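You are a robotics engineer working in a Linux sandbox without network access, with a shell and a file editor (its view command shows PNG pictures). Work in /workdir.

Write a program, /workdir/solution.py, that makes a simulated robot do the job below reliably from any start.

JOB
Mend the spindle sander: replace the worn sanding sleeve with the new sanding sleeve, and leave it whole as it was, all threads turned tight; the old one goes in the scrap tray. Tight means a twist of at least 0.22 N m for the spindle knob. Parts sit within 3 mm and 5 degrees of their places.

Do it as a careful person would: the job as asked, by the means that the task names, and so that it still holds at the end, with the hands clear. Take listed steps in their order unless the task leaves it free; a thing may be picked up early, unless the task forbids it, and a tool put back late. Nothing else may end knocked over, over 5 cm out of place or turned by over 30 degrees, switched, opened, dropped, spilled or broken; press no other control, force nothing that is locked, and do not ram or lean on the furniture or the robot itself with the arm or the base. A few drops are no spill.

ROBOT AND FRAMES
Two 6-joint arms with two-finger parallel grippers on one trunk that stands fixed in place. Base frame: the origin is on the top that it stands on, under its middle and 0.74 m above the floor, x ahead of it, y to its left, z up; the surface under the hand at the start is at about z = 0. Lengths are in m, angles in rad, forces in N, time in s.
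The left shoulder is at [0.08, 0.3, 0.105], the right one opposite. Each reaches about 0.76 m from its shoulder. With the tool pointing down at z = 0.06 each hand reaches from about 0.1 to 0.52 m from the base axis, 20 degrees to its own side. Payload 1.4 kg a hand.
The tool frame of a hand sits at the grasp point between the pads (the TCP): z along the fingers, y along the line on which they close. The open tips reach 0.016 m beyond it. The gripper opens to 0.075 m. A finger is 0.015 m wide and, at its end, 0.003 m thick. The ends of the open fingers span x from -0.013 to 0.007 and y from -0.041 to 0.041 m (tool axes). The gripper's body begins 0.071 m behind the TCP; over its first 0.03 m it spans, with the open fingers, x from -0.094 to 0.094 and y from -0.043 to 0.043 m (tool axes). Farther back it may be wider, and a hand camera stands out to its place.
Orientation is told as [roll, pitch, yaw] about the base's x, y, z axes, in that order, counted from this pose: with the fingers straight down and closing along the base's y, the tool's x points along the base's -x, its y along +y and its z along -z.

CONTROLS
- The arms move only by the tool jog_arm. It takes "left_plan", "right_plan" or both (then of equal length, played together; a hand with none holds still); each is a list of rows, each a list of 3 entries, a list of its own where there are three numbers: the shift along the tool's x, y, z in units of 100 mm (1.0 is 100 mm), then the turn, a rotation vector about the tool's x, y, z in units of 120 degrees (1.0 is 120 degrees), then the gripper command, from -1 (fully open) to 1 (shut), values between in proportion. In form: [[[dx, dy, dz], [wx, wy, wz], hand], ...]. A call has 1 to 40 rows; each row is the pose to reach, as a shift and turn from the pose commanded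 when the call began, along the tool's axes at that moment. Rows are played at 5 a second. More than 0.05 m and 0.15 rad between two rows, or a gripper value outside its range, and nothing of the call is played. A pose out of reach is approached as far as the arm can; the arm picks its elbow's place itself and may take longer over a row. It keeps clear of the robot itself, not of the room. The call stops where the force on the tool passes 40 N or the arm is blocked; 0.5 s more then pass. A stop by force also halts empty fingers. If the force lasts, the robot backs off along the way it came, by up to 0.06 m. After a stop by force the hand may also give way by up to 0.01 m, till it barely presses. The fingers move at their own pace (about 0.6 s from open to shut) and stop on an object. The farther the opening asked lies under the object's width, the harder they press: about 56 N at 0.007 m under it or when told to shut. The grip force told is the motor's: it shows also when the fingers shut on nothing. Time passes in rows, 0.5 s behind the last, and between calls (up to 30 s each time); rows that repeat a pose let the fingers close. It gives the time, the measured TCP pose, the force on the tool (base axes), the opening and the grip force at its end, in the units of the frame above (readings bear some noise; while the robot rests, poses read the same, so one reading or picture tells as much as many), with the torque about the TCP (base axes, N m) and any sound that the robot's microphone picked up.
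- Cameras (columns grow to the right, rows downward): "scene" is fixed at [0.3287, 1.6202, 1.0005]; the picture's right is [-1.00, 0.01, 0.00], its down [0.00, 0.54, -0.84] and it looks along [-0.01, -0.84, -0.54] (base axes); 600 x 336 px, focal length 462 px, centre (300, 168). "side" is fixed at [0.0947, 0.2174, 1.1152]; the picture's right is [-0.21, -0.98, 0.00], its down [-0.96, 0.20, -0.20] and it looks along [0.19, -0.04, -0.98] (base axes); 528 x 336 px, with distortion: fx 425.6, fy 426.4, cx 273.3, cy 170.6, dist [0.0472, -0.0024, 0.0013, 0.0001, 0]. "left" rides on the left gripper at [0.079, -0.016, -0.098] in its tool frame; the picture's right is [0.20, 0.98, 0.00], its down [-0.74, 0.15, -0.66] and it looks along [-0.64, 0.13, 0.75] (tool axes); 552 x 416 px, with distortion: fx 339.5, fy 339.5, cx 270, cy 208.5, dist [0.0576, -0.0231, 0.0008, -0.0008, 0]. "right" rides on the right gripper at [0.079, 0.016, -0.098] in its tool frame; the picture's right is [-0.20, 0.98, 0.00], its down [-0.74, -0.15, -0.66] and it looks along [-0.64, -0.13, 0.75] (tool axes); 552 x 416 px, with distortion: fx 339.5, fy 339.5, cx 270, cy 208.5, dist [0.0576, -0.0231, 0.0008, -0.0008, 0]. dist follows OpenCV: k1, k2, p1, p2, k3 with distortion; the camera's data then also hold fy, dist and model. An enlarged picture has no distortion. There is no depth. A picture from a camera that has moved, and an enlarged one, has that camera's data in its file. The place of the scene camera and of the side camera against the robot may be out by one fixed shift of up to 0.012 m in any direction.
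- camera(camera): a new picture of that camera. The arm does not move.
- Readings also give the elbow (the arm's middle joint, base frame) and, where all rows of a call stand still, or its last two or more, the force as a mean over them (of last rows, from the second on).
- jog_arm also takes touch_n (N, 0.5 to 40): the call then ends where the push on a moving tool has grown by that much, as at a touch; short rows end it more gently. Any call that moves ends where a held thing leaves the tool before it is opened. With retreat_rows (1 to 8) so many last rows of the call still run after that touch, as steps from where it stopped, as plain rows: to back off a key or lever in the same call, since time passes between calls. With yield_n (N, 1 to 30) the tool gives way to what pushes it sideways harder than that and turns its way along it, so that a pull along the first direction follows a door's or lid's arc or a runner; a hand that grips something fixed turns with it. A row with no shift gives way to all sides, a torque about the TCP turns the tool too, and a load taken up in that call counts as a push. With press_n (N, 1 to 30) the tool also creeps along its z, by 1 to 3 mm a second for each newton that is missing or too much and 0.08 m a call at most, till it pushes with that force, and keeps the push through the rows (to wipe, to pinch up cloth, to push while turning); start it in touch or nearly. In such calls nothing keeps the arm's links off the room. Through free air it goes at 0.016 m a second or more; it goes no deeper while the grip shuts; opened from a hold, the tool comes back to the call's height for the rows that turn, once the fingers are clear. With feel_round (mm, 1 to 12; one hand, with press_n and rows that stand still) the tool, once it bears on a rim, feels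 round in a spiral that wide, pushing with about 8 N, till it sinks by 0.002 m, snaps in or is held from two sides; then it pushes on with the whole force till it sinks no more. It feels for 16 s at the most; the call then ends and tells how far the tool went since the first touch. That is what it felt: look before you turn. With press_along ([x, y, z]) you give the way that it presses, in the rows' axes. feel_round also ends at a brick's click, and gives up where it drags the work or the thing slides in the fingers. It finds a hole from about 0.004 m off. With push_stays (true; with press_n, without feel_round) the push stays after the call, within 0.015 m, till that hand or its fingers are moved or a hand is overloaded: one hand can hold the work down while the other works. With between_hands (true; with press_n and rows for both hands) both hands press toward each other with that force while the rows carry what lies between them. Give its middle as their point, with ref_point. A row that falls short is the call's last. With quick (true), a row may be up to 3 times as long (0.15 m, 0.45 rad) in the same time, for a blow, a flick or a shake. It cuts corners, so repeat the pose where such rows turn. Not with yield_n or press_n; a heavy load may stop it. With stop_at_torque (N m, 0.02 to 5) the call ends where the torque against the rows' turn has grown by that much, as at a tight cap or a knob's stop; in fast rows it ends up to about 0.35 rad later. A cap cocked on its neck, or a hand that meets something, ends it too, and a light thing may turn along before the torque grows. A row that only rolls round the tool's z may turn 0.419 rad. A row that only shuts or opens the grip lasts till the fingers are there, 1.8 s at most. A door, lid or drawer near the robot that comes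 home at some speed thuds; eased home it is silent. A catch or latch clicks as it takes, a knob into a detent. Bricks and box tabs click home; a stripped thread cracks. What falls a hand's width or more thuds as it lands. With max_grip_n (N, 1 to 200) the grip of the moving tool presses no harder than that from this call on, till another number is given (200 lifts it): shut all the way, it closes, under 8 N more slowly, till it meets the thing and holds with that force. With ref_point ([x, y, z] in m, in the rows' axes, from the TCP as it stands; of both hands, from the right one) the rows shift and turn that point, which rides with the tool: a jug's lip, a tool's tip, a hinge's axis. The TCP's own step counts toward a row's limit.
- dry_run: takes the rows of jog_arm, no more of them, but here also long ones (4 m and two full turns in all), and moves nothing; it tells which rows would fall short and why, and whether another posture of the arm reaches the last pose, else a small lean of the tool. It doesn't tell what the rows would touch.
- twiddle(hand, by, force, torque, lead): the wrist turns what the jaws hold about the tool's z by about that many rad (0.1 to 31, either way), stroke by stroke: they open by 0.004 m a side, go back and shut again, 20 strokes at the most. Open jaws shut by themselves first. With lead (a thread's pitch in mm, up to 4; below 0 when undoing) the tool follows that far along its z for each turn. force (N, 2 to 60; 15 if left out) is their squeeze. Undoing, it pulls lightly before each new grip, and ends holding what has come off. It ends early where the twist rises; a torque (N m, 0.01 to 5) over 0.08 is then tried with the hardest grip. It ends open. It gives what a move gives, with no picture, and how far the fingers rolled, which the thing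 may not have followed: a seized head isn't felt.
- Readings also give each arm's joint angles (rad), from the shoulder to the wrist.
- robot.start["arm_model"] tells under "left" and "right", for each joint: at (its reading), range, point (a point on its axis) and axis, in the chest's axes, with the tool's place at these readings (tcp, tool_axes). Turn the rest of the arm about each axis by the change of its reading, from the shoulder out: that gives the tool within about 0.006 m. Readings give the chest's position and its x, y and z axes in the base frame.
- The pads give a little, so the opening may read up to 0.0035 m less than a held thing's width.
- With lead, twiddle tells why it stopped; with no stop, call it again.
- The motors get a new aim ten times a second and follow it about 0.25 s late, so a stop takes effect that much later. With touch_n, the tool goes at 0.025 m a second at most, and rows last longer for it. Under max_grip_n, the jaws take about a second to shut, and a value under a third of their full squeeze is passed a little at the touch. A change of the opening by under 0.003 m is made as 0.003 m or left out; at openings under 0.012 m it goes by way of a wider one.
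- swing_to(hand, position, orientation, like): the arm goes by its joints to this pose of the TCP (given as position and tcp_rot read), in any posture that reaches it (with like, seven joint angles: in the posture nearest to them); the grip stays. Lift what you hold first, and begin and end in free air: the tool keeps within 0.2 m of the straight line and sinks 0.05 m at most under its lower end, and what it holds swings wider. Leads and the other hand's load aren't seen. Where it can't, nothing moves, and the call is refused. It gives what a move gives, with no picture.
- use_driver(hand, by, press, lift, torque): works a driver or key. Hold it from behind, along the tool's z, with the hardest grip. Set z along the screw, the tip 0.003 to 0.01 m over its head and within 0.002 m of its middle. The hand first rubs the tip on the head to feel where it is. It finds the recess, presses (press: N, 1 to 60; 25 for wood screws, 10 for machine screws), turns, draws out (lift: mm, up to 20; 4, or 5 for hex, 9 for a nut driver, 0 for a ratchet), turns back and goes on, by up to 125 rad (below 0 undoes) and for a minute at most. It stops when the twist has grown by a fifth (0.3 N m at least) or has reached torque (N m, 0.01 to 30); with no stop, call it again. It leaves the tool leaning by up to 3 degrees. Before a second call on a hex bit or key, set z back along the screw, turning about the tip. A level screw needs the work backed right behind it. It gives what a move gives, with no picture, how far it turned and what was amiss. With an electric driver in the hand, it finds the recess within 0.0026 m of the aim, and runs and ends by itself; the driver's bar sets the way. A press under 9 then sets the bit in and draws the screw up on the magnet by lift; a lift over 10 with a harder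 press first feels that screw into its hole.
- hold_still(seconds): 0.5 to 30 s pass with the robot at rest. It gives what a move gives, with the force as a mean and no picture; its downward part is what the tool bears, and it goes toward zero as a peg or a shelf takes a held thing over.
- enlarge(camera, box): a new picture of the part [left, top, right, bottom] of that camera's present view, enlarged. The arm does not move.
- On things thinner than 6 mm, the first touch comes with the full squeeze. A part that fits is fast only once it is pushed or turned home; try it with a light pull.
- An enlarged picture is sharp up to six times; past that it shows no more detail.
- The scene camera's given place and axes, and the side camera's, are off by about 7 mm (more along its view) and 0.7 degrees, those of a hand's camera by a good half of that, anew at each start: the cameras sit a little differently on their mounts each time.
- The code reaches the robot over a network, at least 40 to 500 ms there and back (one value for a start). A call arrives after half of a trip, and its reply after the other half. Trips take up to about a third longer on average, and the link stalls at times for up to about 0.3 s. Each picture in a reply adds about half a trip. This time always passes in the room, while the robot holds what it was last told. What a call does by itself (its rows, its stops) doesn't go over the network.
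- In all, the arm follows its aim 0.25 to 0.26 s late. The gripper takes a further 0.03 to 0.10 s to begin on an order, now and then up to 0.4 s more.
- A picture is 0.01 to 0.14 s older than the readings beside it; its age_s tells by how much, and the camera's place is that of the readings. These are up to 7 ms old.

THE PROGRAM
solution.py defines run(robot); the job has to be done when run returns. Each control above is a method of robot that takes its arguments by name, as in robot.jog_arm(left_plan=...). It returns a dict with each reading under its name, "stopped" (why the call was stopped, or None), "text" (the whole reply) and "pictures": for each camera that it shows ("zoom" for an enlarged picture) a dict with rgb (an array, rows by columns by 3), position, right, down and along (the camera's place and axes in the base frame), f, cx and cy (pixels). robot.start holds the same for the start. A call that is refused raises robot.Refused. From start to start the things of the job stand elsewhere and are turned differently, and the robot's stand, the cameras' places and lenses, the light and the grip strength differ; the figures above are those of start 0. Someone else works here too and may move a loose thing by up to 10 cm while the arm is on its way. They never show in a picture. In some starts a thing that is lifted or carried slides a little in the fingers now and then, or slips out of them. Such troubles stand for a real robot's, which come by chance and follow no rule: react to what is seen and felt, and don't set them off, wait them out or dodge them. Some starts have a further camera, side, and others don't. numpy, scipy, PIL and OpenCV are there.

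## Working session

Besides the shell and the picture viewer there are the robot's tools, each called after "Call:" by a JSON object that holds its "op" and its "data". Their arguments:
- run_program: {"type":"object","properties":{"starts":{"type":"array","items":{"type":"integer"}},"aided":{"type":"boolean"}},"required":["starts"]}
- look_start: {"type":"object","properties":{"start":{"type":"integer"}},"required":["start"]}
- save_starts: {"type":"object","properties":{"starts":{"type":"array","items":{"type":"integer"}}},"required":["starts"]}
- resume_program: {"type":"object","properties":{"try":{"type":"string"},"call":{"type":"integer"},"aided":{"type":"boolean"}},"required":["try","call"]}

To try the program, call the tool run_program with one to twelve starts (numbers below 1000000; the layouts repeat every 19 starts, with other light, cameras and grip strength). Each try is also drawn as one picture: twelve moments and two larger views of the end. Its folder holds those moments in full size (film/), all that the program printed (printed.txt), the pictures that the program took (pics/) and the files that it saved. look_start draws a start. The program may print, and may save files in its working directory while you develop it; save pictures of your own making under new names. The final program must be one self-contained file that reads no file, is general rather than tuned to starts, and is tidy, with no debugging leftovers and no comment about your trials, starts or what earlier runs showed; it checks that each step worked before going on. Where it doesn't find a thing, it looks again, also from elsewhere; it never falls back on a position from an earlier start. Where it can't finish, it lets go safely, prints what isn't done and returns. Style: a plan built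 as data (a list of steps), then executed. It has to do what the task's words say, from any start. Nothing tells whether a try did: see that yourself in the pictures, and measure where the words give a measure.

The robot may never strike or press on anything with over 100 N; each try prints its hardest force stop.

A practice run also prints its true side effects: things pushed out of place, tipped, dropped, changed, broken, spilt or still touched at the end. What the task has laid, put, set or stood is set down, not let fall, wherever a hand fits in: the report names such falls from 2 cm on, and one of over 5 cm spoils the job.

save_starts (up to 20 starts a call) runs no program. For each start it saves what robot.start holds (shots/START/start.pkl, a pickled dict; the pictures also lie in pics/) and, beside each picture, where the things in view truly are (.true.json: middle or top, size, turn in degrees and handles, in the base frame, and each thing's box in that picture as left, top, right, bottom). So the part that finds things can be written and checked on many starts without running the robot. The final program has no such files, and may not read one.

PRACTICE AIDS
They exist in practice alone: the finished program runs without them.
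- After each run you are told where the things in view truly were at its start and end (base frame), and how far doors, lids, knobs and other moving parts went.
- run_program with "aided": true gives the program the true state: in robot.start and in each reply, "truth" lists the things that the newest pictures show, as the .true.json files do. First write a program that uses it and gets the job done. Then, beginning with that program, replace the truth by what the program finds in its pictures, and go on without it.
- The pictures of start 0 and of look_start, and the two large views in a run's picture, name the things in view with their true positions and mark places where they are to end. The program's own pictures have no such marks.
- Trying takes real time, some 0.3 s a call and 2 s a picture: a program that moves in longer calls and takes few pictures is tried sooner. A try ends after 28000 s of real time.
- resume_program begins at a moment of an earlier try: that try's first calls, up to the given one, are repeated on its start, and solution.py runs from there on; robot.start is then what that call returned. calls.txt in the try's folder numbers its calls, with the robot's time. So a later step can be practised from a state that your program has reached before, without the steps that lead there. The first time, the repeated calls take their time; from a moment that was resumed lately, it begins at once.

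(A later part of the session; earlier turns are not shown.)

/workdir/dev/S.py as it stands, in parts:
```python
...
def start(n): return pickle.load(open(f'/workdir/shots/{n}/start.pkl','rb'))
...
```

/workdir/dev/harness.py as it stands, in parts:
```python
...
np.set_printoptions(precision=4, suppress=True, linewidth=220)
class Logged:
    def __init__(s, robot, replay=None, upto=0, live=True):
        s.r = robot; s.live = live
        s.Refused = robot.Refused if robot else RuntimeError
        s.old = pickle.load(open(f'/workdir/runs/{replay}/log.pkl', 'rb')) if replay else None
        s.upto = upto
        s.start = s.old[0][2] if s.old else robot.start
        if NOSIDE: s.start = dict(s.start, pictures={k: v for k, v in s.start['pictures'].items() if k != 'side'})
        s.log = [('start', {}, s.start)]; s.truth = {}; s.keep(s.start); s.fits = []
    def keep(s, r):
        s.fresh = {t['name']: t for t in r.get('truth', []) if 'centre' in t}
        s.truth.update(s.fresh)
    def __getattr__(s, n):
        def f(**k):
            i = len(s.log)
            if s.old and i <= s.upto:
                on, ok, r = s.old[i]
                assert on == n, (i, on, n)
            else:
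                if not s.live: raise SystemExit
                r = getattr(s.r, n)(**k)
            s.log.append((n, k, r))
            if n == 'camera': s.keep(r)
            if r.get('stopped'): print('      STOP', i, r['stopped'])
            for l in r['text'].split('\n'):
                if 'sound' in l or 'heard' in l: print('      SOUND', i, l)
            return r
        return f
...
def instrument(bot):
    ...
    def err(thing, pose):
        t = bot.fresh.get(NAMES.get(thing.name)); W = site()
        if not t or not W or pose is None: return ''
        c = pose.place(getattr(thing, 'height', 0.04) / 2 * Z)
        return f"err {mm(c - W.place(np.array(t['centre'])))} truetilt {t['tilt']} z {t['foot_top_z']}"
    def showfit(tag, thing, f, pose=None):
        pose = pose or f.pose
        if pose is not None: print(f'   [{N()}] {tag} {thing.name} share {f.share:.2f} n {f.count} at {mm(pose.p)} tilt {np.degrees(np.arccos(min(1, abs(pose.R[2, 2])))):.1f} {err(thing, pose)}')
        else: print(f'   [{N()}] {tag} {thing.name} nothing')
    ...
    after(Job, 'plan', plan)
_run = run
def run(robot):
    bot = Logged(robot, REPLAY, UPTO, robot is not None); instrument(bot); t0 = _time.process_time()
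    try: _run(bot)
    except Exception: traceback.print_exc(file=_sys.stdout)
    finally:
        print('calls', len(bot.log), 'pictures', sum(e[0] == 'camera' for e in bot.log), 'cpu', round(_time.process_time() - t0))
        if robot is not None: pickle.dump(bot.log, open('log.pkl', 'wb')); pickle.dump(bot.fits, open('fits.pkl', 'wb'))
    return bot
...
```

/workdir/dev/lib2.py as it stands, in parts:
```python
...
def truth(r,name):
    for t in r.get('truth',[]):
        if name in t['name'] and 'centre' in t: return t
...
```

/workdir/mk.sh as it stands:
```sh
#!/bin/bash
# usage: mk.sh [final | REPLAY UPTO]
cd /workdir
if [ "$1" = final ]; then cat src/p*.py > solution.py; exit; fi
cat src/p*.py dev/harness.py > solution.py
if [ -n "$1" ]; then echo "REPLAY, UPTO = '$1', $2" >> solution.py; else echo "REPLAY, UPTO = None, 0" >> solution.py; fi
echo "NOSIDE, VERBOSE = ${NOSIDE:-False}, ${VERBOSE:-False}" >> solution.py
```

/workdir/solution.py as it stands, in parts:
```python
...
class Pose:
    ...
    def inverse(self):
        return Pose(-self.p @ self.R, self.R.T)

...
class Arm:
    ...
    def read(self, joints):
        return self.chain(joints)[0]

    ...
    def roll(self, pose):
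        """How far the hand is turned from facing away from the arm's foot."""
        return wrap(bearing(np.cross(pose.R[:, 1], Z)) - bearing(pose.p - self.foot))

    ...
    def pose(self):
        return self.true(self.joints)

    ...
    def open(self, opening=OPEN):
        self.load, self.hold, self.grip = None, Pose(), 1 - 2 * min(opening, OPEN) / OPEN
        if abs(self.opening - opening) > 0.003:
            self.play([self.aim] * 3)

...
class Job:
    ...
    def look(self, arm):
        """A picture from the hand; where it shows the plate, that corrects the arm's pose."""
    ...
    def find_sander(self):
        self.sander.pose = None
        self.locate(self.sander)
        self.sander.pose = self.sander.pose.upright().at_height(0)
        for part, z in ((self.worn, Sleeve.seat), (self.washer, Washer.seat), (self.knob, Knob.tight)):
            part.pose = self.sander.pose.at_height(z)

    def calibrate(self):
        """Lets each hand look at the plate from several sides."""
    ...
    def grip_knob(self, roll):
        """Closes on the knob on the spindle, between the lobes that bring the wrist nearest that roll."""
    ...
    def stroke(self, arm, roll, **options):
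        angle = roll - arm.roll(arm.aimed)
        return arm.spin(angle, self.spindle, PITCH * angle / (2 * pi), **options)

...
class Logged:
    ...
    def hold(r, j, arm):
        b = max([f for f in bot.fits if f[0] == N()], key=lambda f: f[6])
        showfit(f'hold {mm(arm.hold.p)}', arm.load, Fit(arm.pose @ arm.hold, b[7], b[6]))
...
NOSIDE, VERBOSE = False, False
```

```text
   [424] stroke roll 0.60 torque 0.13 z 0.0852 w 0.0312
   [425] stroke roll 0.51 torque 0.16 z 0.0851 w 0.0312
   [426] stroke roll 0.42 torque 0.43 z 0.0848 w 0.0312
Done: tighten the knob
Done: take the hands away
calls 431 pictures 64 cpu 19

start 6: the program ran to its end; ended at 461 s after 291 calls; force stops 0; side effects: none; picture: runs/022_start6/film.png
truly, at the start (base frame, m): new sanding sleeve middle [0.283, -0.355, 0.025], turned -75.0 degrees; spindle washer middle [0.27, -0.135, 0.061], turned -90.0 degrees; spindle knob middle [0.27, -0.135, 0.077], turned -90.0 degrees; worn sanding sleeve middle [0.27, -0.135, 0.033], turned -90.0 degrees; scrap tray top [0.214, 0.207, 0.004], turned -77.0 degrees; wide sanding sleeve middle [0.36, -0.475, 0.025], turned -90.0 degrees; scrap tray middle [0.214, 0.207, 0.02], turned -77.0 degrees; spindle sander leaflet middle [0.687, -0.256, 0.133], turned -89.0 degrees; maple shelf bracket middle [0.698, 0.283, 0.01], turned -82.0 degrees; cherry shelf bracket middle [0.694, -0.565, 0.01], turned -104.0 degrees
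truly, at the end (base frame, m): sanding drum middle [0.27, -0.135, 0.033], turned -90.0 degrees; new sanding sleeve middle [0.283, -0.355, 0.025], turned -75.0 degrees; spindle washer middle [0.305, -0.234, 0.016], turned -120.0 degrees; spindle knob middle [0.239, -0.236, 0.028], turned -32.0 degrees; worn sanding sleeve middle [0.27, -0.135, 0.033], turned -90.0 degrees; scrap tray top [0.214, 0.207, 0.004], turned -77.0 degrees; scrap tray middle [0.214, 0.207, 0.02], turned -77.0 degrees; wide sanding sleeve middle [0.36, -0.475, 0.025], turned -90.0 degrees
 0.0 err [-35.5 329.2 -13.5] truetilt 0 z [0.014, 0.018]
   [257] sight left n 116 [0.2 0.5 1.3] [0.07 0.01 0.06]
   [257] search washer share 0.34 n 31 at [256.4 161.7   3.9] tilt 0.1 err [-55.4 392.8 -10. ] truetilt 0 z [0.014, 0.018]
   [260] sight left n 184 [-0.5 -0.5 -1.4] [ 0.05  0.01 -0.21]
   [260] search washer share 0.31 n 16 at [116.1 177.7   0.4] tilt 0.0 err [-195.7  408.8  -13.5] truetilt 0 z [0.014, 0.018]
   [263] search washer share 0.21 n 19 at [338.  232.3   0.7] tilt 0.0 err [ 26.2 463.5 -13.2] truetilt 0 z [0.014, 0.018]
   [266] search washer share 0.31 n 20 at [176.8 316.1   0.3] tilt 0.0 err [-135.   547.3  -13.6] truetilt 0 z [0.014, 0.018]
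   [269] search washer share 0.24 n 19 at [297.2 566.3   0.6] tilt 0.0 err [-14.6 797.5 -13.3] truetilt 0 z [0.014, 0.018]
   [272] search washer share 0.25 n 23 at [233.2 614.3   0.2] tilt 0.1 err [-78.6 845.4 -13.7] truetilt 0 z [0.014, 0.018]
   [276] sight right n 180 [-0.3  0.2 -0.8] [-0.51  0.02  0.26]
   [276] spindle washer share 0.30 n 27 at [ 272.9 -133.9   62.2] tilt 0.0 err [-38.9  97.3  48.3] truetilt 0 z [0.014, 0.018]
   [276] search washer share 0.16 n 14 at [221.  -96.9  14.8] tilt 0.0 err [-90.8 134.2   0.9] truetilt 0 z [0.014, 0.018]
   [279] sight right n 238 [ 0.1  0.4 -0.8] [-0.02 -0.17 -0.26]
   [279] spindle washer share 0.40 n 22 at [ 273.3 -135.2   58.7] tilt 0.0 err [-38.5  96.   44.8] truetilt 0 z [0.014, 0.018]
   [279] search washer share 0.16 n 15 at [221.2 -96.3  13.8] tilt 0.0 err [-90.6 134.9  -0.1] truetilt 0 z [0.014, 0.018]
   [282] spindle washer share 0.00 n 0 at [ 272.3 -133.9   59. ] tilt 0.0 err [-39.5  97.3  45.1] truetilt 0 z [0.014, 0.018]
   [282] search washer share 0.28 n 18 at [572.4 -79.6  -0.3] tilt 0.1 err [260.6 151.5 -14.2] truetilt 0 z [0.014, 0.018]
   [285] sight right n 99 [0.2 0.5 2.3] [0.7  0.02 0.22]
   [285] search washer share 0.17 n 14 at [ 314.3 -183.8   14.1] tilt 0.1 err [ 2.5 47.4  0.2] truetilt 0 z [0.014, 0.018]
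   [288] search washer share 0.00 n 27 at [ 406.7 -508.4   -0.2] tilt 0.1 err [  94.9 -277.2  -14.1] truetilt 0 z [0.014, 0.018]
   [291] search washer share 0.09 n 5 at [ 247.6 -369.2   -0.2] tilt 0.1 err [ -64.2 -138.   -14.1] truetilt 0 z [0.014, 0.018]
lay the washer aside: the washer is nowhere to be seen
Not done: lay the washer aside; put the worn sleeve in the scrap tray; put the new sleeve on the drum; put the washer back; put the knob back; tighten the knob; take the hands away
calls 292 pictures 68 cpu 25

start 7: the program ran to its end; ended at 453 s after 236 calls; force stops 0; side effects: none; picture: runs/022_start7/film.png
truly, at the start (base frame, m): new sanding sleeve middle [0.25, -0.136, 0.025], turned -152.0 degrees; spindle washer middle [0.27, 0.165, 0.061], turned -90.0 degrees; spindle knob middle [0.27, 0.165, 0.077], turned -90.0 degrees; worn sanding sleeve middle [0.27, 0.165, 0.033], turned -90.0 degrees; scrap tray top [0.39, 0.397, 0.004], turned -115.0 degrees; scrap tray middle [0.39, 0.397, 0.02], turned -115.0 degrees; wide sanding sleeve middle [0.36, -0.175, 0.025], turned -90.0 degrees; spindle sander leaflet middle [0.664, 0.174, 0.133], turned -97.0 degrees; cherry shelf bracket middle [0.694, -0.265, 0.01], turned -104.0 degrees; maple shelf bracket middle [0.698, 0.583, 0.01], turned -82.0 degrees
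truly, at the end (base frame, m): new sanding sleeve middle [0.25, -0.136, 0.025], turned -152.0 degrees; spindle washer middle [0.27, 0.165, 0.061], turned -90.0 degrees; spindle knob middle [0.237, 0.266, 0.028], turned -151.0 degrees; worn sanding sleeve middle [0.27, 0.165, 0.033], turned -90.0 degrees; scrap tray top [0.39, 0.397, 0.004], turned -115.0 degrees; scrap tray middle [0.39, 0.397, 0.02], turned -115.0 degrees; wide sanding sleeve middle [0.36, -0.175, 0.025], turned -90.0 degrees; pull backplate middle [0.309, -0.75, 0.026], turned -90.0 degrees; hardware board middle [0.335, -0.75, 0.014], turned -90.0 degrees; drawer key middle [0.251, -0.81, 0.025], turned -90.0 degrees; drawer pull middle [0.425, -0.75, 0.031], turned -90.0 degrees
left n 174 [ 0.6 -0.2 -0.4] [-0.18 -0.09  0.  ]
   [202] spindle knob share 0.19 n 9 at [271.3 181.7  65.5] tilt 0.0 err [  34.7 -101.1   50.8] truetilt 0 z [0.014, 0.042]
   [202] search knob share 0.37 n 24 at [232.1 286.6  13.8] tilt 0.1 err [-4.5  3.9 -0.9] truetilt 0 z [0.014, 0.042]
   [205] search knob share 0.61 n 43 at [831.7 327.4  15.7] tilt 90.0 err [581.9  45.  -12.3] truetilt 0 z [0.014, 0.042]
   [205] search knob share 0.65 n 43 at [790.4 237.4  15.5] tilt 90.0 err [541.5 -50.3 -12.5] truetilt 0 z [0.014, 0.042]
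   [208] sight left n 159 [ 0.  -0.8 -0.4] [ 0.42  0.02 -0.03]
   [208] spindle knob share 0.11 n 7 at [271.1 181.7  70. ] tilt 0.0 err [  34.5 -101.    55.2] truetilt 0 z [0.014, 0.042]
   [208] search knob share 0.31 n 20 at [269.4 212.4  41.2] tilt 0.0 err [ 32.8 -70.3  -0.1] truetilt 0 z [0.014, 0.042]
   [211] sight left n 83 [-0.   0.8  1. ] [-0.2  -0.01 -0.  ]
   [211] spindle knob share 0.06 n 2 at [271.1 182.3  62.6] tilt 0.0 err [  34.5 -100.4   47.8] truetilt 0 z [0.014, 0.042]
   [211] search knob share 0.00 n 10 at [299.5 194.7  40.5] tilt 0.0 err [ 62.9 -88.1  -0.7] truetilt 0 z [0.014, 0.042]
   [214] search knob share 0.00 n 19 at [447.4 318.5  15. ] tilt 89.9 err [199.1  42.1 -13. ] truetilt 0 z [0.014, 0.042]
   [217] search knob share 0.42 n 20 at [316.2 432.5   0.4] tilt 0.1 err [ 79.6 149.8 -14.3] truetilt 0 z [0.014, 0.042]
   [221] search knob share 0.00 n 14 at [ 261.1 -112.9   15.6] tilt 90.0 err [  36.  -402.1  -12.4] truetilt 0 z [0.014, 0.042]
   [224] sight right n 117 [ 0.1  0.3 -0.5] [ 0.11 -0.    0.02]
   [224] search knob share 0.00 n 22 at [282.6 -97.5  26.3] tilt 0.0 err [  46.  -380.2  -14.9] truetilt 0 z [0.014, 0.042]
   [227] search knob share 0.00 n 16 at [ 378.8 -133.3   27.3] tilt 0.1 err [ 142.2 -416.1  -14. ] truetilt 0 z [0.014, 0.042]
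   [230] search knob share 0.00 n 14 at [ 341.6 -161.7    0.2] tilt 0.0 err [ 105.  -444.4  -14.6] truetilt 0 z [0.014, 0.042]
   [233] search knob share 0.19 n 14 at [ 373.3 -400.6   15.9] tilt 90.0 err [ 140.3 -696.1  -12.1] truetilt 0 z [0.014, 0.042]
   [236] search knob share 0.35 n 15 at [ 231.7 -423.2   16. ] tilt 89.9 err [   8.2 -708.   -12. ] truetilt 0 z [0.014, 0.042]
lay the knob aside: the knob is nowhere to be seen
Not done: lay the knob aside; lay the washer aside; put the worn sleeve in the scrap tray; put the new sleeve on the drum; put the washer back; put the knob back; tighten the knob; take the hands away
calls 237 pictures 57 cpu 168

start 12: the program ran to its end; ended at 366 s after 181 calls; force stops 0; side effects: none; picture: runs/022_start12/film.png
truly, at the start (base frame, m): new sanding sleeve middle [0.43, -0.135, 0.025], turned -46.0 degrees; spindle washer middle [0.286, -0.187, 0.061], turned -45.0 degrees; spindle knob middle [0.286, -0.187, 0.077], turned -45.0 degrees; worn sanding sleeve middle [0.286, -0.187, 0.033], turned -45.0 degrees; scrap tray top [0.245, 0.064, 0.004], turned -77.0 degrees; maple shelf bracket middle [0.294, 0.41, 0.01], turned -37.0 degrees; wide sanding sleeve middle [0.59, -0.364, 0.025], turned -45.0 degrees; scrap tray middle [0.245, 0.064, 0.02], turned -77.0 degrees; spindle sander leaflet middle [0.548, 0.155, 0.133], turned -50.0 degrees
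truly, at the end (base frame, m): new sanding sleeve middle [0.43, -0.135, 0.025], turned -46.0 degrees; spindle washer middle [0.286, -0.187, 0.061], turned -45.0 degrees; spindle knob middle [0.194, -0.14, 0.028], turned 1.0 degrees; worn sanding sleeve middle [0.286, -0.187, 0.033], turned -45.0 degrees; scrap tray top [0.245, 0.064, 0.004], turned -77.0 degrees; maple shelf bracket middle [0.294, 0.41, 0.01], turned -37.0 degrees; scrap tray middle [0.245, 0.064, 0.02], turned -77.0 degrees; spindle sander leaflet middle [0.548, 0.155, 0.133], turned -50.0 degrees; wide sanding sleeve middle [0.59, -0.364, 0.025], turned -45.0 degrees
0.08 z 0.0913 w 0.0311
   [133] comes off False
   [136] sight right n 141 [-0.2  0.2  0.1] [-0.07 -0.01 -0.  ]
   [136] spindle knob share 0.84 n 52 at [ 287.1 -195.8   69. ] tilt 0.1 err [-0.5  0.4 -0.7] truetilt 0 z [0.069, 0.097]
   [138] closed right on knob 0.0311
   [139] stroke roll 1.56 torque -0.03 z 0.0911 w 0.0311
   [141] comes off False
   [144] sight right n 140 [ 0.1  0.1 -0. ] [0.04 0.01 0.08]
   [144] spindle knob share 0.85 n 53 at [ 287.1 -195.8   69.7] tilt 0.1 err [-0.6  0.4 -1.1] truetilt 0 z [0.07, 0.098]
   [146] closed right on knob 0.0311
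   [147] stroke roll 1.56 torque -0.06 z 0.0916 w 0.0311
   [148] comes off True
Done: unscrew the knob
   [152] sight right n 181 [-0.9 -1.  -1.7] [-0.61  0.19 -0.22]
   [152] hold [ 0.8 -0.1 20.5] knob share 0.73 n 27 at [ 193.2 -150.2   83. ] tilt 0.8 err [-0.7 -0.2 -0.7] truetilt 1 z [0.082, 0.111]
   [159] lower left -0.2 lag [ 0.6  0.3 -0.1] miss [0.2 0.  0.2]
   [162] lower left 11.9 lag [1.1 1.2 5.9] miss [ -0.3  -0.6 -11.9]
   [166] sight right n 179 [ 0.9  0.8 -0.4] [-0.26 -0.09 -0.12]
   [166] search knob share 0.39 n 22 at [ 190.9 -149.7   14.7] tilt 0.1 err [-5.  -0.9 -0. ] truetilt 0 z [0.014, 0.042]
lay the knob aside: the knob is not where it should be
   [170] sight right n 209 [-0.9  0.9  0.3] [-0.07  0.09  0.01]
   [170] spindle knob share 0.00 n 0 at [ 287.7 -196.1   70. ] tilt 0.0 err [ 91.8 -47.4  55.3] truetilt 0 z [0.014, 0.042]
   [170] search knob share 0.45 n 29 at [ 201.6 -131.8   29.3] tilt 89.9 err [-2.7  6.7  1.3] truetilt 0 z [0.014, 0.042]
   [173] search knob share 0.65 n 42 at [ 416.9 -515.     0.4] tilt 0.1 err [ 221.1 -366.3  -14.3] truetilt 0 z [0.014, 0.042]
   [173] search knob share 0.66 n 43 at [634.4 242.7  15.3] tilt 90.0 err [425.3 390.  -12.7] truetilt 0 z [0.014, 0.042]
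   [176] search knob share 0.50 n 28 at [646.6 158.1  15.7] tilt 89.9 err [443.3 317.7 -12.3] truetilt 0 z [0.014, 0.042]
   [177] plan knob: none
   [177] plan knob: none
lay the knob aside: no arm can bring the knob to its place
   [180] search knob share 0.56 n 35 at [589.9 196.   16.6] tilt 90.0 err [407.2 346.  -11.4] truetilt 0 z [0.014, 0.042]
   [181] plan knob: none
   [181] plan knob: none
lay the knob aside: no arm can bring the knob to its place
Not done: lay the knob aside; lay the washer aside; put the worn sleeve in the scrap tray; put the new sleeve on the drum; put the washer back; put the knob back; tighten the knob; take the hands away
calls 182 pictures 37 cpu 69

start 14: the program ran to its end; ended at 516 s after 312 calls; force stops 0; side effects: none; picture: runs/022_start14/film.png
truly, at the start (base frame, m): new sanding sleeve middle [0.461, -0.058, 0.025], turned 95.0 degrees; spindle washer middle [0.27, -0.035, 0.061], turned -90.0 degrees; spindle knob middle [0.27, -0.035, 0.077], turned -90.0 degrees; worn sanding sleeve middle [0.27, -0.035, 0.033], turned -90.0 degrees; scrap tray top [0.398, 0.252, 0.004], turned -52.0 degrees; scrap tray middle [0.398, 0.252, 0.02], turned -52.0 degrees; wide sanding sleeve middle [0.36, -0.375, 0.025], turned -90.0 degrees; maple shelf bracket middle [0.698, 0.383, 0.01], turned -82.0 degrees; cherry shelf bracket middle [0.694, -0.465, 0.01], turned -104.0 degrees; spindle sander leaflet middle [0.661, -0.002, 0.133], turned -78.0 degrees
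truly, at the end (base frame, m): sanding drum middle [0.27, -0.035, 0.033], turned -90.0 degrees; new sanding sleeve middle [0.27, -0.035, 0.033], turned -147.0 degrees; spindle washer middle [0.298, -0.136, 0.016], turned -105.0 degrees; spindle knob middle [0.238, -0.134, 0.028], turned -166.0 degrees; worn sanding sleeve middle [0.399, 0.253, 0.029], turned -30.0 degrees; scrap tray top [0.398, 0.252, 0.004], turned -52.0 degrees; scrap tray middle [0.398, 0.252, 0.02], turned -52.0 degrees; wide sanding sleeve middle [0.36, -0.375, 0.025], turned -90.0 degrees; spindle sander leaflet middle [0.661, -0.002, 0.133], turned -78.0 degrees
2  0.7 -0.1] miss [0.3 0.3 1.2]
   [273] lower left 4.4 lag [0.4 0.4 6.3] miss [-0.3 -0.4 -4.4]
   [277] sight right n 201 [ 0.4 -0.2 -0.2] [ 0.03  0.1  -0.03]
   [277] spindle new sleeve share 0.91 n 127 at [265.5 -25.4   7.9] tilt 0.1 err [-0.  -0.4  0.2] truetilt 0 z [0.008, 0.059]
Done: put the new sleeve on the drum
   [279] plan washer right grip [ 0.  0. 13.] tilt 0 from [ 300.5 -125.7   13.7] roll -0.08 to [265.5 -25.1  59. ] roll -0.13
   [282] sight right n 124 [-0.5  1.4  0.9] [0.13 0.21 0.24]
   [282] search washer share 0.82 n 74 at [ 300.5 -125.7   13.6] tilt 0.1 err [ 0.2  0.  -0.3] truetilt 0 z [0.014, 0.018]
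   [288] lower left 2.5 lag [1.5 2.5 6.7] miss [-1.  -1.  -2.5]
   [289] search washer share 0.93 n 83 at [ 299.9 -125.4   13.1] tilt 0.0 err [-0.4  0.4 -0.8] truetilt 0 z [0.014, 0.018]
   [291] closed right on washer 0.0448
      STOP 293 stopped in row 5 (right hand): the held thing left the tool; the commanded pose is now the measured one
put the washer back: the washer slipped out of the fingers
   [299] sight right n 153 [-0.2 -0.8 -0.4] [ 0.1   0.01 -0.22]
   [299] spindle washer share 0.43 n 28 at [265.7 -25.   59.3] tilt 0.0 err [-28.6 100.8  45.4] truetilt 0 z [0.014, 0.018]
   [299] search washer share 0.69 n 47 at [283.7  11.7  14.6] tilt 0.2 err [-10.6 137.5   0.7] truetilt 0 z [0.014, 0.018]
   [301] plan washer right grip [ 0.  0. 13.] tilt 0 from [283.7  11.7  14.6] roll 0.11 to [265.5 -25.1  59. ] roll -0.13
   [303] sight right n 161 [ 0.5  0.  -0.1] [-0.26 -0.25  0.01]
   [303] search washer share 0.19 n 17 at [289.4   2.5  14.5] tilt 0.1 err [ -4.9 128.3   0.6] truetilt 0 z [0.014, 0.018]
put the washer back: the washer is not where it should be
   [307] sight left n 195 [0.7 0.7 0.1] [0.   0.12 0.2 ]
   [307] spindle washer share 0.43 n 28 at [265.7 -25.6  60.1] tilt 0.0 err [-28.6 100.2  46.2] truetilt 0 z [0.014, 0.018]
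   [307] search washer share 0.57 n 39 at [280.9 -53.3  14.2] tilt 0.1 err [-13.4  72.6   0.3] truetilt 0 z [0.014, 0.018]
   [310] plan washer right grip [ 0.  0. 13.] tilt 0 from [280.9 -53.3  14.2] roll 1.27 to [265.5 -25.1  59. ] roll -0.13
   [312] sight right n 172 [-1.1 -0.7 -0.1] [ 0.07 -0.28 -0.08]
   [312] search washer share 0.14 n 12 at [285.9 -64.6  13.6] tilt 0.0 err [-8.4 61.3 -0.3] truetilt 0 z [0.014, 0.018]
put the washer back: the washer is not where it should be
Not done: put the washer back; put the knob back; tighten the knob; take the hands away
calls 313 pictures 50 cpu 15

start 15: the program ran to its end; ended at 517 s after 313 calls; force stops 0; side effects: none; picture: runs/022_start15/film.png
truly, at the start (base frame, m): new sanding sleeve middle [0.19, -0.228, 0.025], turned 14.0 degrees; spindle washer middle [0.27, -0.035, 0.061], turned -90.0 degrees; spindle knob middle [0.27, -0.035, 0.077], turned -90.0 degrees; worn sanding sleeve middle [0.27, -0.035, 0.033], turned -90.0 degrees; scrap tray top [0.441, 0.251, 0.004], turned -114.0 degrees; scrap tray middle [0.441, 0.251, 0.02], turned -114.0 degrees; wide sanding sleeve middle [0.36, -0.375, 0.025], turned -90.0 degrees; spindle sander leaflet middle [0.596, -0.134, 0.133], turned -72.0 degrees; maple shelf bracket middle [0.698, 0.383, 0.01], turned -82.0 degrees; cherry shelf bracket middle [0.694, -0.465, 0.01], turned -104.0 degrees
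truly, at the end (base frame, m): sanding drum middle [0.27, -0.035, 0.033], turned -90.0 degrees; new sanding sleeve middle [0.269, -0.034, 0.033], turned 46.0 degrees; spindle washer middle [0.299, -0.08, 0.016], turned -78.0 degrees; spindle knob middle [0.238, -0.135, 0.028], turned -165.0 degrees; worn sanding sleeve middle [0.438, 0.252, 0.029], turned -28.0 degrees; scrap tray top [0.441, 0.251, 0.004], turned -114.0 degrees; scrap tray middle [0.441, 0.251, 0.02], turned -114.0 degrees; spindle sander leaflet middle [0.596, -0.134, 0.133], turned -72.0 degrees; wide sanding sleeve middle [0.36, -0.375, 0.025], turned -90.0 degrees
an washer right grip [ 0.  0. 13.] tilt 0 from [ 302.4 -142.2   13.9] roll -0.06 to [269.4 -41.1  59. ] roll -0.10
   [272] sight right n 124 [0.1 0.3 0.6] [0.17 0.17 0.23]
   [272] search washer share 0.81 n 72 at [ 302.5 -142.2   13.5] tilt 0.0 err [ 0.3 -0.1 -0.4] truetilt 0 z [0.014, 0.018]
   [278] lower left 2.6 lag [0.7 0.3 6.7] miss [-0.4 -0.2 -2.6]
   [279] search washer share 0.94 n 84 at [ 302.4 -141.4   13.3] tilt 0.1 err [ 0.3  0.8 -0.6] truetilt 0 z [0.014, 0.018]
   [281] closed right on washer 0.0448
      STOP 284 stopped in row 5 (right hand): the held thing left the tool; the commanded pose is now the measured one
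put the washer back: the washer slipped out of the fingers
   [290] sight right n 183 [-0.1 -0.8 -0.6] [-0.13 -0.08 -0.25]
   [290] spindle washer share 0.33 n 30 at [269.9 -41.   60.8] tilt 0.0 err [-29.4  41.2  46.9] truetilt 0 z [0.014, 0.018]
   [290] search washer share 0.79 n 73 at [298.6 -82.3  14.1] tilt 0.1 err [-0.7 -0.1  0.2] truetilt 0 z [0.014, 0.018]
   [292] plan washer right grip [ 0.  0. 13.] tilt 0 from [298.6 -82.3  14.1] roll -1.00 to [269.4 -41.1  59. ] roll -0.10
   [294] sight right n 96 [ 1.2 -0.1  0.4] [ 0.02  0.13 -0.06]
   [294] search washer share 0.34 n 31 at [316.7 -73.9  13.3] tilt 0.1 err [17.4  8.2 -0.6] truetilt 0 z [0.014, 0.018]
put the washer back: the washer is not where it should be
   [297] sight right n 192 [-0.3  0.6 -0.4] [ 0.09 -0.14 -0.02]
   [297] spindle washer share 0.16 n 9 at [270.1 -40.8  61.1] tilt 0.0 err [-29.2  41.3  47.2] truetilt 0 z [0.014, 0.018]
   [297] search washer share 0.80 n 73 at [298.8 -82.4  13.9] tilt 0.1 err [-0.5 -0.2 -0. ] truetilt 0 z [0.014, 0.018]
   [299] plan washer right grip [ 0.  0. 13.] tilt 0 from [298.8 -82.4  13.9] roll -1.00 to [269.4 -41.1  59. ] roll -0.10
   [301] sight right n 100 [0.2 0.2 1. ] [-0.07  0.09  0.15]
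   [301] search washer share 0.76 n 68 at [299.2 -82.2  13.4] tilt 0.0 err [-0.1 -0.1 -0.5] truetilt 0 z [0.014, 0.018]
   [306] lower left 3.1 lag [0.6 1.1 5.6] miss [-0.4 -0.4 -3.1]
   [307] search washer share 0.66 n 59 at [299.7 -81.2  13.2] tilt 0.1 err [ 0.4  0.9 -0.7] truetilt 0 z [0.014, 0.018]
   [309] closed right on washer 0.046
      STOP 311 stopped in row 5 (right hand): the held thing left the tool; the commanded pose is now the measured one
put the washer back: the washer slipped out of the fingers
Not done: put the washer back; put the knob back; tighten the knob; take the hands away
calls 314 pictures 51 cpu 15

start 18: the program ran to its end; ended at 827 s after 434 calls; force stops 0; side effects: none; picture: runs/022_start18/film.png
truly, at the start (base frame, m): new sanding sleeve middle [0.13, -0.16, 0.025], turned 128.0 degrees; spindle washer middle [0.27, -0.035, 0.061], turned -90.0 degrees; spindle knob middle [0.27, -0.035, 0.077], turned -90.0 degrees; worn sanding sleeve middle [0.27, -0.035, 0.033], turned -90.0 degrees; scrap tray top [0.307, 0.244, 0.004], turned -88.0 degrees; wide sanding sleeve middle [0.36, -0.375, 0.025], turned -90.0 degrees; scrap tray middle [0.307, 0.244, 0.02], turned -88.0 degrees; spindle sander leaflet middle [0.607, -0.083, 0.133], turned -79.0 degrees; maple shelf bracket middle [0.698, 0.383, 0.01], turned -82.0 degrees; cherry shelf bracket middle [0.694, -0.465, 0.01], turned -104.0 degrees
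truly, at the end (base frame, m): new sanding sleeve middle [0.271, -0.036, 0.033], turned 125.0 degrees; spindle washer middle [0.27, -0.036, 0.061], turned -94.0 degrees; spindle knob middle [0.27, -0.035, 0.076], turned -153.0 degrees; worn sanding sleeve middle [0.307, 0.245, 0.029], turned -44.0 degrees; scrap tray top [0.307, 0.244, 0.004], turned -88.0 degrees; wide sanding sleeve middle [0.36, -0.375, 0.025], turned -90.0 degrees; scrap tray middle [0.307, 0.244, 0.02], turned -88.0 degrees
77] closed right on knob 0.0312
   [378] stroke roll -1.56 torque 0.08 z 0.0860 w 0.0312
   [381] sight right n 144 [0.6 0.1 0.5] [ 0.05 -0.05 -0.07]
   [381] spindle knob share 0.73 n 45 at [271.  -48.1  66.5] tilt 0.0 err [ 0.4 -0.7 -0.2] truetilt 0 z [0.066, 0.094]
   [384] closed right on knob 0.0312
   [385] stroke roll -1.56 torque 0.09 z 0.0865 w 0.0312
   [388] sight right n 141 [ 0.2 -0.1 -0.2] [-0.09 -0.05  0.03]
   [388] spindle knob share 0.77 n 48 at [271.1 -48.2  66. ] tilt 0.1 err [ 0.4 -0.8 -0.8] truetilt 0 z [0.066, 0.094]
   [391] closed right on knob 0.0312
   [392] stroke roll -1.57 torque 0.11 z 0.0876 w 0.0312
   [395] sight right n 144 [-0.6  0.2 -0.1] [ 0.07 -0.03  0.01]
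   [395] spindle knob share 0.73 n 45 at [271.2 -48.2  65.4] tilt 0.1 err [ 0.5 -0.7 -0.4] truetilt 0 z [0.065, 0.093]
   [398] closed right on knob 0.0312
   [399] stroke roll -1.56 torque 0.1 z 0.0856 w 0.0312
   [402] sight right n 144 [ 0.4 -1.1  0.1] [0.11 0.05 0.04]
   [402] spindle knob share 0.72 n 44 at [271.  -48.2  64.6] tilt 0.1 err [ 0.3 -0.7 -1.2] truetilt 0 z [0.065, 0.093]
   [404] closed right on knob 0.0312
   [405] stroke roll -1.55 torque 0.12 z 0.0843 w 0.0312
   [408] sight right n 143 [0.6 0.8 0.3] [-0.09 -0.   -0.13]
   [408] spindle knob share 0.76 n 47 at [271.  -48.1  64. ] tilt 0.0 err [ 0.3 -0.7 -0.7] truetilt 0 z [0.064, 0.092]
   [411] closed right on knob 0.0312
   [412] stroke roll -1.56 torque 0.08 z 0.0840 w 0.0312
   [415] sight right n 141 [-0.3 -0.  -0.4] [-0.    0.09  0.09]
   [415] spindle knob share 0.84 n 51 at [271.  -48.1  63.3] tilt 0.0 err [ 0.3 -0.7 -0.5] truetilt 0 z [0.063, 0.091]
   [418] closed right on knob 0.0312
   [419] stroke roll -1.55 torque 0.12 z 0.0834 w 0.0312
   [422] sight right n 145 [-0.4  0.2  0.2] [ 0.05 -0.04  0.04]
   [422] spindle knob share 0.85 n 51 at [271.1 -48.1  62.7] tilt 0.0 err [ 0.4 -0.7 -1.1] truetilt 0 z [0.063, 0.091]
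   [424] closed right on knob 0.0312
      STOP 425 stopped in row 7 (right hand): the torque grew by the amount asked; the commanded pose is now the measured one
   [425] stroke roll 0.80 torque 0.0 z 0.0836 w 0.0312
   [426] stroke roll 0.74 torque 0.23 z 0.0834 w 0.0312
   [427] stroke roll 0.65 torque 0.26 z 0.0834 w 0.0312
   [428] stroke roll 0.56 torque 0.37 z 0.0834 w 0.0312
   [429] stroke roll 0.46 torque 0.34 z 0.0833 w 0.0312
   [430] stroke roll 0.37 torque 0.51 z 0.0831 w 0.0312
Done: tighten the knob
Done: take the hands away
calls 435 pictures 64 cpu 18
```

```bash
cd /workdir; python - <<'E'
s=open('dev/harness.py').read()
s=s.replace("class Logged:","""import builtins as _b
_dbg = []
def dbg(*a):
    _dbg.append(' '.join(map(str, a)))
    if VERBOSE: _b.print(*a)
def print(*a, **k):
    _dbg.append(' '.join(map(str, a)))
    if VERBOSE or not _dbg[-1].startswith('Done'): _b.print(*a)
class Logged:""",1)
head,tail=s.split("class Logged:",1)
a,b=tail.split("_run = run")
a=a.replace("print(f'   [","dbg(f'   [").replace("print('      STOP'","dbg('      STOP'").replace("VERBOSE and dbg","dbg")
a=a.replace("truetilt {t['tilt']}","yaw {t['yaw']} truetilt {t['tilt']}")
b=b.replace("if robot is not None: pickle","if robot is not None: open('debug.txt', 'w').write('\\n'.join(_dbg) + '\\n'); pickle")
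open('dev/harness.py','w').write(head+"class Logged:"+a+"_run = run"+b)
E
./mk.sh; cat >> solution.py <<'E'
def _run(robot):
    job = Job(robot); job.find_sander(); job.calibrate()
    for T in (0.1, 0.15, 0.22, 0.22, 0.3, 0.3, 0.4, 0.4, 0.5, 0.6, 0.7, 0.85, 1.0, 1.3, 1.6, 0.1):
        job.knob.force = 30 if T < 0.5 else 100
        arm = job.grip_knob(pi / 2)
        y = robot.truth['spindle knob']['yaw']; r0 = arm.roll(arm.pose)
        s = job.stroke(arm, -pi / 2, stop_at_torque=T)
        print(T, 'yaw before', y, 'turned', round(np.degrees(r0 - arm.roll(arm.pose))), s, arm.torque[2], arm.opening)
E
```

```text
(no output)
```

Call:
{"op": "run_program", "data": {"starts": [3,4,12], "aided": true}}

```text
start 3: the program ran to its end; ended at 181 s after 130 calls; force stops 0; side effects: ss knob is still touched; picture: runs/023_start3/film.png
truly, at the start (base frame, m): new sanding sleeve middle [0.465, -0.195, 0.025], turned 97.0 degrees; spindle washer middle [0.27, -0.035, 0.061], turned -90.0 degrees; spindle knob middle [0.27, -0.035, 0.077], turned -90.0 degrees; worn sanding sleeve middle [0.27, -0.035, 0.033], turned -90.0 degrees; scrap tray top [0.446, 0.243, 0.004], turned -85.0 degrees; scrap tray middle [0.446, 0.243, 0.02], turned -85.0 degrees; wide sanding sleeve middle [0.36, -0.375, 0.025], turned -90.0 degrees; maple shelf bracket middle [0.698, 0.383, 0.01], turned -82.0 degrees; cherry shelf bracket middle [0.694, -0.465, 0.01], turned -104.0 degrees; spindle sander leaflet middle [0.696, 0.041, 0.133], turned -90.0 degrees
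truly, at the end (base frame, m): new sanding sleeve middle [0.465, -0.195, 0.025], turned 97.0 degrees; spindle washer middle [0.27, -0.035, 0.06], turned -94.0 degrees; spindle knob middle [0.27, -0.035, 0.076], turned 148.0 degrees; worn sanding sleeve middle [0.27, -0.035, 0.033], turned -92.0 degrees; scrap tray top [0.446, 0.243, 0.004], turned -85.0 degrees; scrap tray middle [0.446, 0.243, 0.02], turned -85.0 degrees; wide sanding sleeve middle [0.36, -0.375, 0.025], turned -90.0 degrees; spindle sander leaflet middle [0.696, 0.041, 0.133], turned -90.0 degrees
0.1 yaw before -90.0 turned 27 True -0.02 0.031
0.15 yaw before -117.0 turned 3 True -0.08 0.031
0.22 yaw before -120.0 turned 13 True -0.03 0.031
0.22 yaw before -133.0 turned 3 True -0.11 0.031
0.3 yaw before -136.0 turned 8 True -0.11 0.031
0.3 yaw before -144.0 turned 4 True -0.07 0.031
0.4 yaw before -148.0 turned 5 True -0.1 0.031
0.4 yaw before -152.0 turned 4 True -0.1 0.031
0.5 yaw before -154.0 turned 8 True -0.17 0.0307
0.6 yaw before -162.0 turned 7 True -0.14 0.0307
0.7 yaw before -169.0 turned 6 True -0.14 0.0309
0.85 yaw before -174.0 turned 10 True -0.11 0.0307
1.0 yaw before 178.0 turned 9 True -0.02 0.0309
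1.3 yaw before 171.0 turned 19 True 0.01 0.0309
1.6 yaw before 154.0 turned 9 True 0.25 0.0309
0.1 yaw before 148.0 turned 0 True -0.02 0.031
calls 131 pictures 27 cpu 5

start 4: the program ran to its end; ended at 194 s after 129 calls; force stops 0; side effects: ss knob is still touched; picture: runs/023_start4/film.png
truly, at the start (base frame, m): new sanding sleeve middle [0.295, -0.033, 0.025], turned -154.0 degrees; spindle washer middle [0.27, 0.165, 0.061], turned -90.0 degrees; spindle knob middle [0.27, 0.165, 0.077], turned -90.0 degrees; worn sanding sleeve middle [0.27, 0.165, 0.033], turned -90.0 degrees; scrap tray top [0.195, 0.511, 0.004], turned -81.0 degrees; wide sanding sleeve middle [0.36, -0.175, 0.025], turned -90.0 degrees; spindle sander leaflet middle [0.617, 0.12, 0.133], turned -69.0 degrees; cherry shelf bracket middle [0.694, -0.265, 0.01], turned -104.0 degrees; scrap tray middle [0.195, 0.511, 0.02], turned -81.0 degrees; maple shelf bracket middle [0.698, 0.583, 0.01], turned -82.0 degrees
truly, at the end (base frame, m): new sanding sleeve middle [0.295, -0.033, 0.025], turned -154.0 degrees; spindle washer middle [0.27, 0.165, 0.06], turned -93.0 degrees; spindle knob middle [0.27, 0.165, 0.076], turned 148.0 degrees; worn sanding sleeve middle [0.27, 0.165, 0.033], turned -92.0 degrees; scrap tray top [0.195, 0.511, 0.004], turned -81.0 degrees; wide sanding sleeve middle [0.36, -0.175, 0.025], turned -90.0 degrees; spindle sander leaflet middle [0.617, 0.12, 0.133], turned -69.0 degrees; scrap tray middle [0.195, 0.511, 0.02], turned -81.0 degrees; pull backplate middle [0.309, -0.75, 0.026], turned -90.0 degrees; hardware board middle [0.335, -0.75, 0.014], turned -90.0 degrees; drawer pull middle [0.425, -0.75, 0.031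], turned -90.0 degrees
0.1 yaw before -90.0 turned 16 True -0.07 0.031
0.15 yaw before -106.0 turned 19 True -0.06 0.0311
0.22 yaw before -124.0 turned 18 True -0.04 0.0311
0.22 yaw before -142.0 turned 2 True -0.03 0.0311
0.3 yaw before -144.0 turned 4 True -0.14 0.0311
0.3 yaw before -146.0 turned 3 True -0.21 0.0311
0.4 yaw before -147.0 turned 13 True -0.07 0.0311
0.4 yaw before -157.0 turned 4 True -0.16 0.0312
0.5 yaw before -162.0 turned 3 True -0.18 0.0307
0.6 yaw before -165.0 turned 4 True -0.1 0.0308
0.7 yaw before -167.0 turned 7 True -0.15 0.0308
0.85 yaw before -174.0 turned 9 True -0.13 0.0308
1.0 yaw before 179.0 turned 9 True 0.02 0.0308
1.3 yaw before 172.0 turned 17 True -0.07 0.0308
1.6 yaw before 155.0 turned 10 True 0.29 0.0308
0.1 yaw before 148.0 turned 0 True 0.01 0.0312
calls 130 pictures 27 cpu 5

start 12: the program ran to its end; ended at 172 s after 130 calls; force stops 0; side effects: ss knob is still touched; picture: runs/023_start12/film.png
truly, at the start (base frame, m): new sanding sleeve middle [0.43, -0.135, 0.025], turned -46.0 degrees; spindle washer middle [0.286, -0.187, 0.061], turned -45.0 degrees; spindle knob middle [0.286, -0.187, 0.077], turned -45.0 degrees; worn sanding sleeve middle [0.286, -0.187, 0.033], turned -45.0 degrees; scrap tray top [0.245, 0.064, 0.004], turned -77.0 degrees; maple shelf bracket middle [0.294, 0.41, 0.01], turned -37.0 degrees; wide sanding sleeve middle [0.59, -0.364, 0.025], turned -45.0 degrees; scrap tray middle [0.245, 0.064, 0.02], turned -77.0 degrees; spindle sander leaflet middle [0.548, 0.155, 0.133], turned -50.0 degrees
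truly, at the end (base frame, m): new sanding sleeve middle [0.43, -0.135, 0.025], turned -46.0 degrees; spindle washer middle [0.286, -0.187, 0.06], turned -49.0 degrees; spindle knob middle [0.286, -0.187, 0.076], turned -167.0 degrees; worn sanding sleeve middle [0.286, -0.187, 0.033], turned -47.0 degrees; scrap tray top [0.245, 0.064, 0.004], turned -77.0 degrees; maple shelf bracket middle [0.294, 0.41, 0.01], turned -37.0 degrees; scrap tray middle [0.245, 0.064, 0.02], turned -77.0 degrees; wide sanding sleeve middle [0.59, -0.364, 0.025], turned -45.0 degrees; spindle sander leaflet middle [0.548, 0.155, 0.133], turned -50.0 degrees
0.1 yaw before -45.0 turned 15 True -0.02 0.0311
0.15 yaw before -59.0 turned 24 True -0.1 0.0311
0.22 yaw before -83.0 turned 6 True -0.07 0.0313
0.22 yaw before -89.0 turned 4 True -0.1 0.0313
0.3 yaw before -92.0 turned 6 True 0.03 0.0311
0.3 yaw before -97.0 turned 4 True -0.14 0.0311
0.4 yaw before -100.0 turned 9 True -0.13 0.0311
0.4 yaw before -108.0 turned 7 True -0.16 0.0313
0.5 yaw before -116.0 turned 3 True -0.12 0.0308
0.6 yaw before -119.0 turned 6 True -0.23 0.0308
0.7 yaw before -123.0 turned 7 True -0.16 0.0308
0.85 yaw before -129.0 turned 12 True -0.06 0.0308
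1.0 yaw before -138.0 turned 12 True 0.0 0.0308
1.3 yaw before -147.0 turned 13 True 0.1 0.0308
1.6 yaw before -158.0 turned 13 True 0.19 0.0311
0.1 yaw before -167.0 turned 0 True 0.12 0.0313
calls 131 pictures 27 cpu 5
```

```bash
cd /workdir/dev; cat > dump.py <<'E'
"""replay a run offline with its own solution.py and dump hand views with truth"""
import sys,pickle,os,numpy as np
def dump(run):
    g={'__name__':'sol'}
    exec(compile(open(f'/workdir/runs/{run}/solution.py').read(),f'/workdir/runs/{run}/solution.py','exec'),g)
    g['REPLAY'],g['UPTO']=run,10**6; g['print']=lambda *a,**k:None
    out=[]; Job=g['Job']; look=Job.look; Pose=g['Pose']
    def hook(job,arm):
        v=look(job,arm); bot=job.robot
        t=[t for t in bot.start.get('truth',[]) if t['name'] in ('spindle knob','spindle washer','worn sanding sleeve')]
        if t and job.sander.pose is not None and len(arm.sightings)>2:
            T=Pose(np.array(t[0]['centre'])*g['FLAT'],g['turn'](np.radians(t[0]['yaw']+90)*g['Z'])); W=job.sander.pose@T.inverse()
            out.append(dict(run=run,n=len(bot.log)-1,arm=arm.name,image=v.image.astype(np.float16),cam=(v.pose.p,v.pose.R),focal=v.focal,centre=v.centre,dist=v.distortion,
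              W=(W.p,W.R),truth=dict(bot.fresh),sander=(job.sander.pose.p,job.sander.pose.R),tray=job.tray.pose and (job.tray.pose.p,job.tray.pose.R),
              load=arm.load and arm.load.name,tool=(arm.pose.p,arm.pose.R),hold=(arm.hold.p,arm.hold.R),opening=arm.opening))
        return v
    Job.look=hook
    try: g['run'](None)
    except SystemExit: pass
    os.makedirs('/workdir/dev/data',exist_ok=True)
    pickle.dump(out,open(f'/workdir/dev/data/{run}.pkl','wb')); print(run,len(out))
for r in sys.argv[1:]: dump(os.path.basename(r))
E
export OPENBLAS_NUM_THREADS=1; ls -d ../runs/022_* | xargs -P2 -n1 python dump.py; df -h /workdir | tail -1; free -g | head -2
```

```text
022_start1 24
022_start12 24
022_start14 39
022_start15 40
022_start18 53
022_start0 30
022_start3 56
022_start2 38
022_start4 51
022_start5 53
022_start6 53
022_start7 42
/dev/vda        252G  5.2G   76G   7% /
               total        used        free      shared  buff/cache   available
Mem:               3           0           2           0           0           3
```

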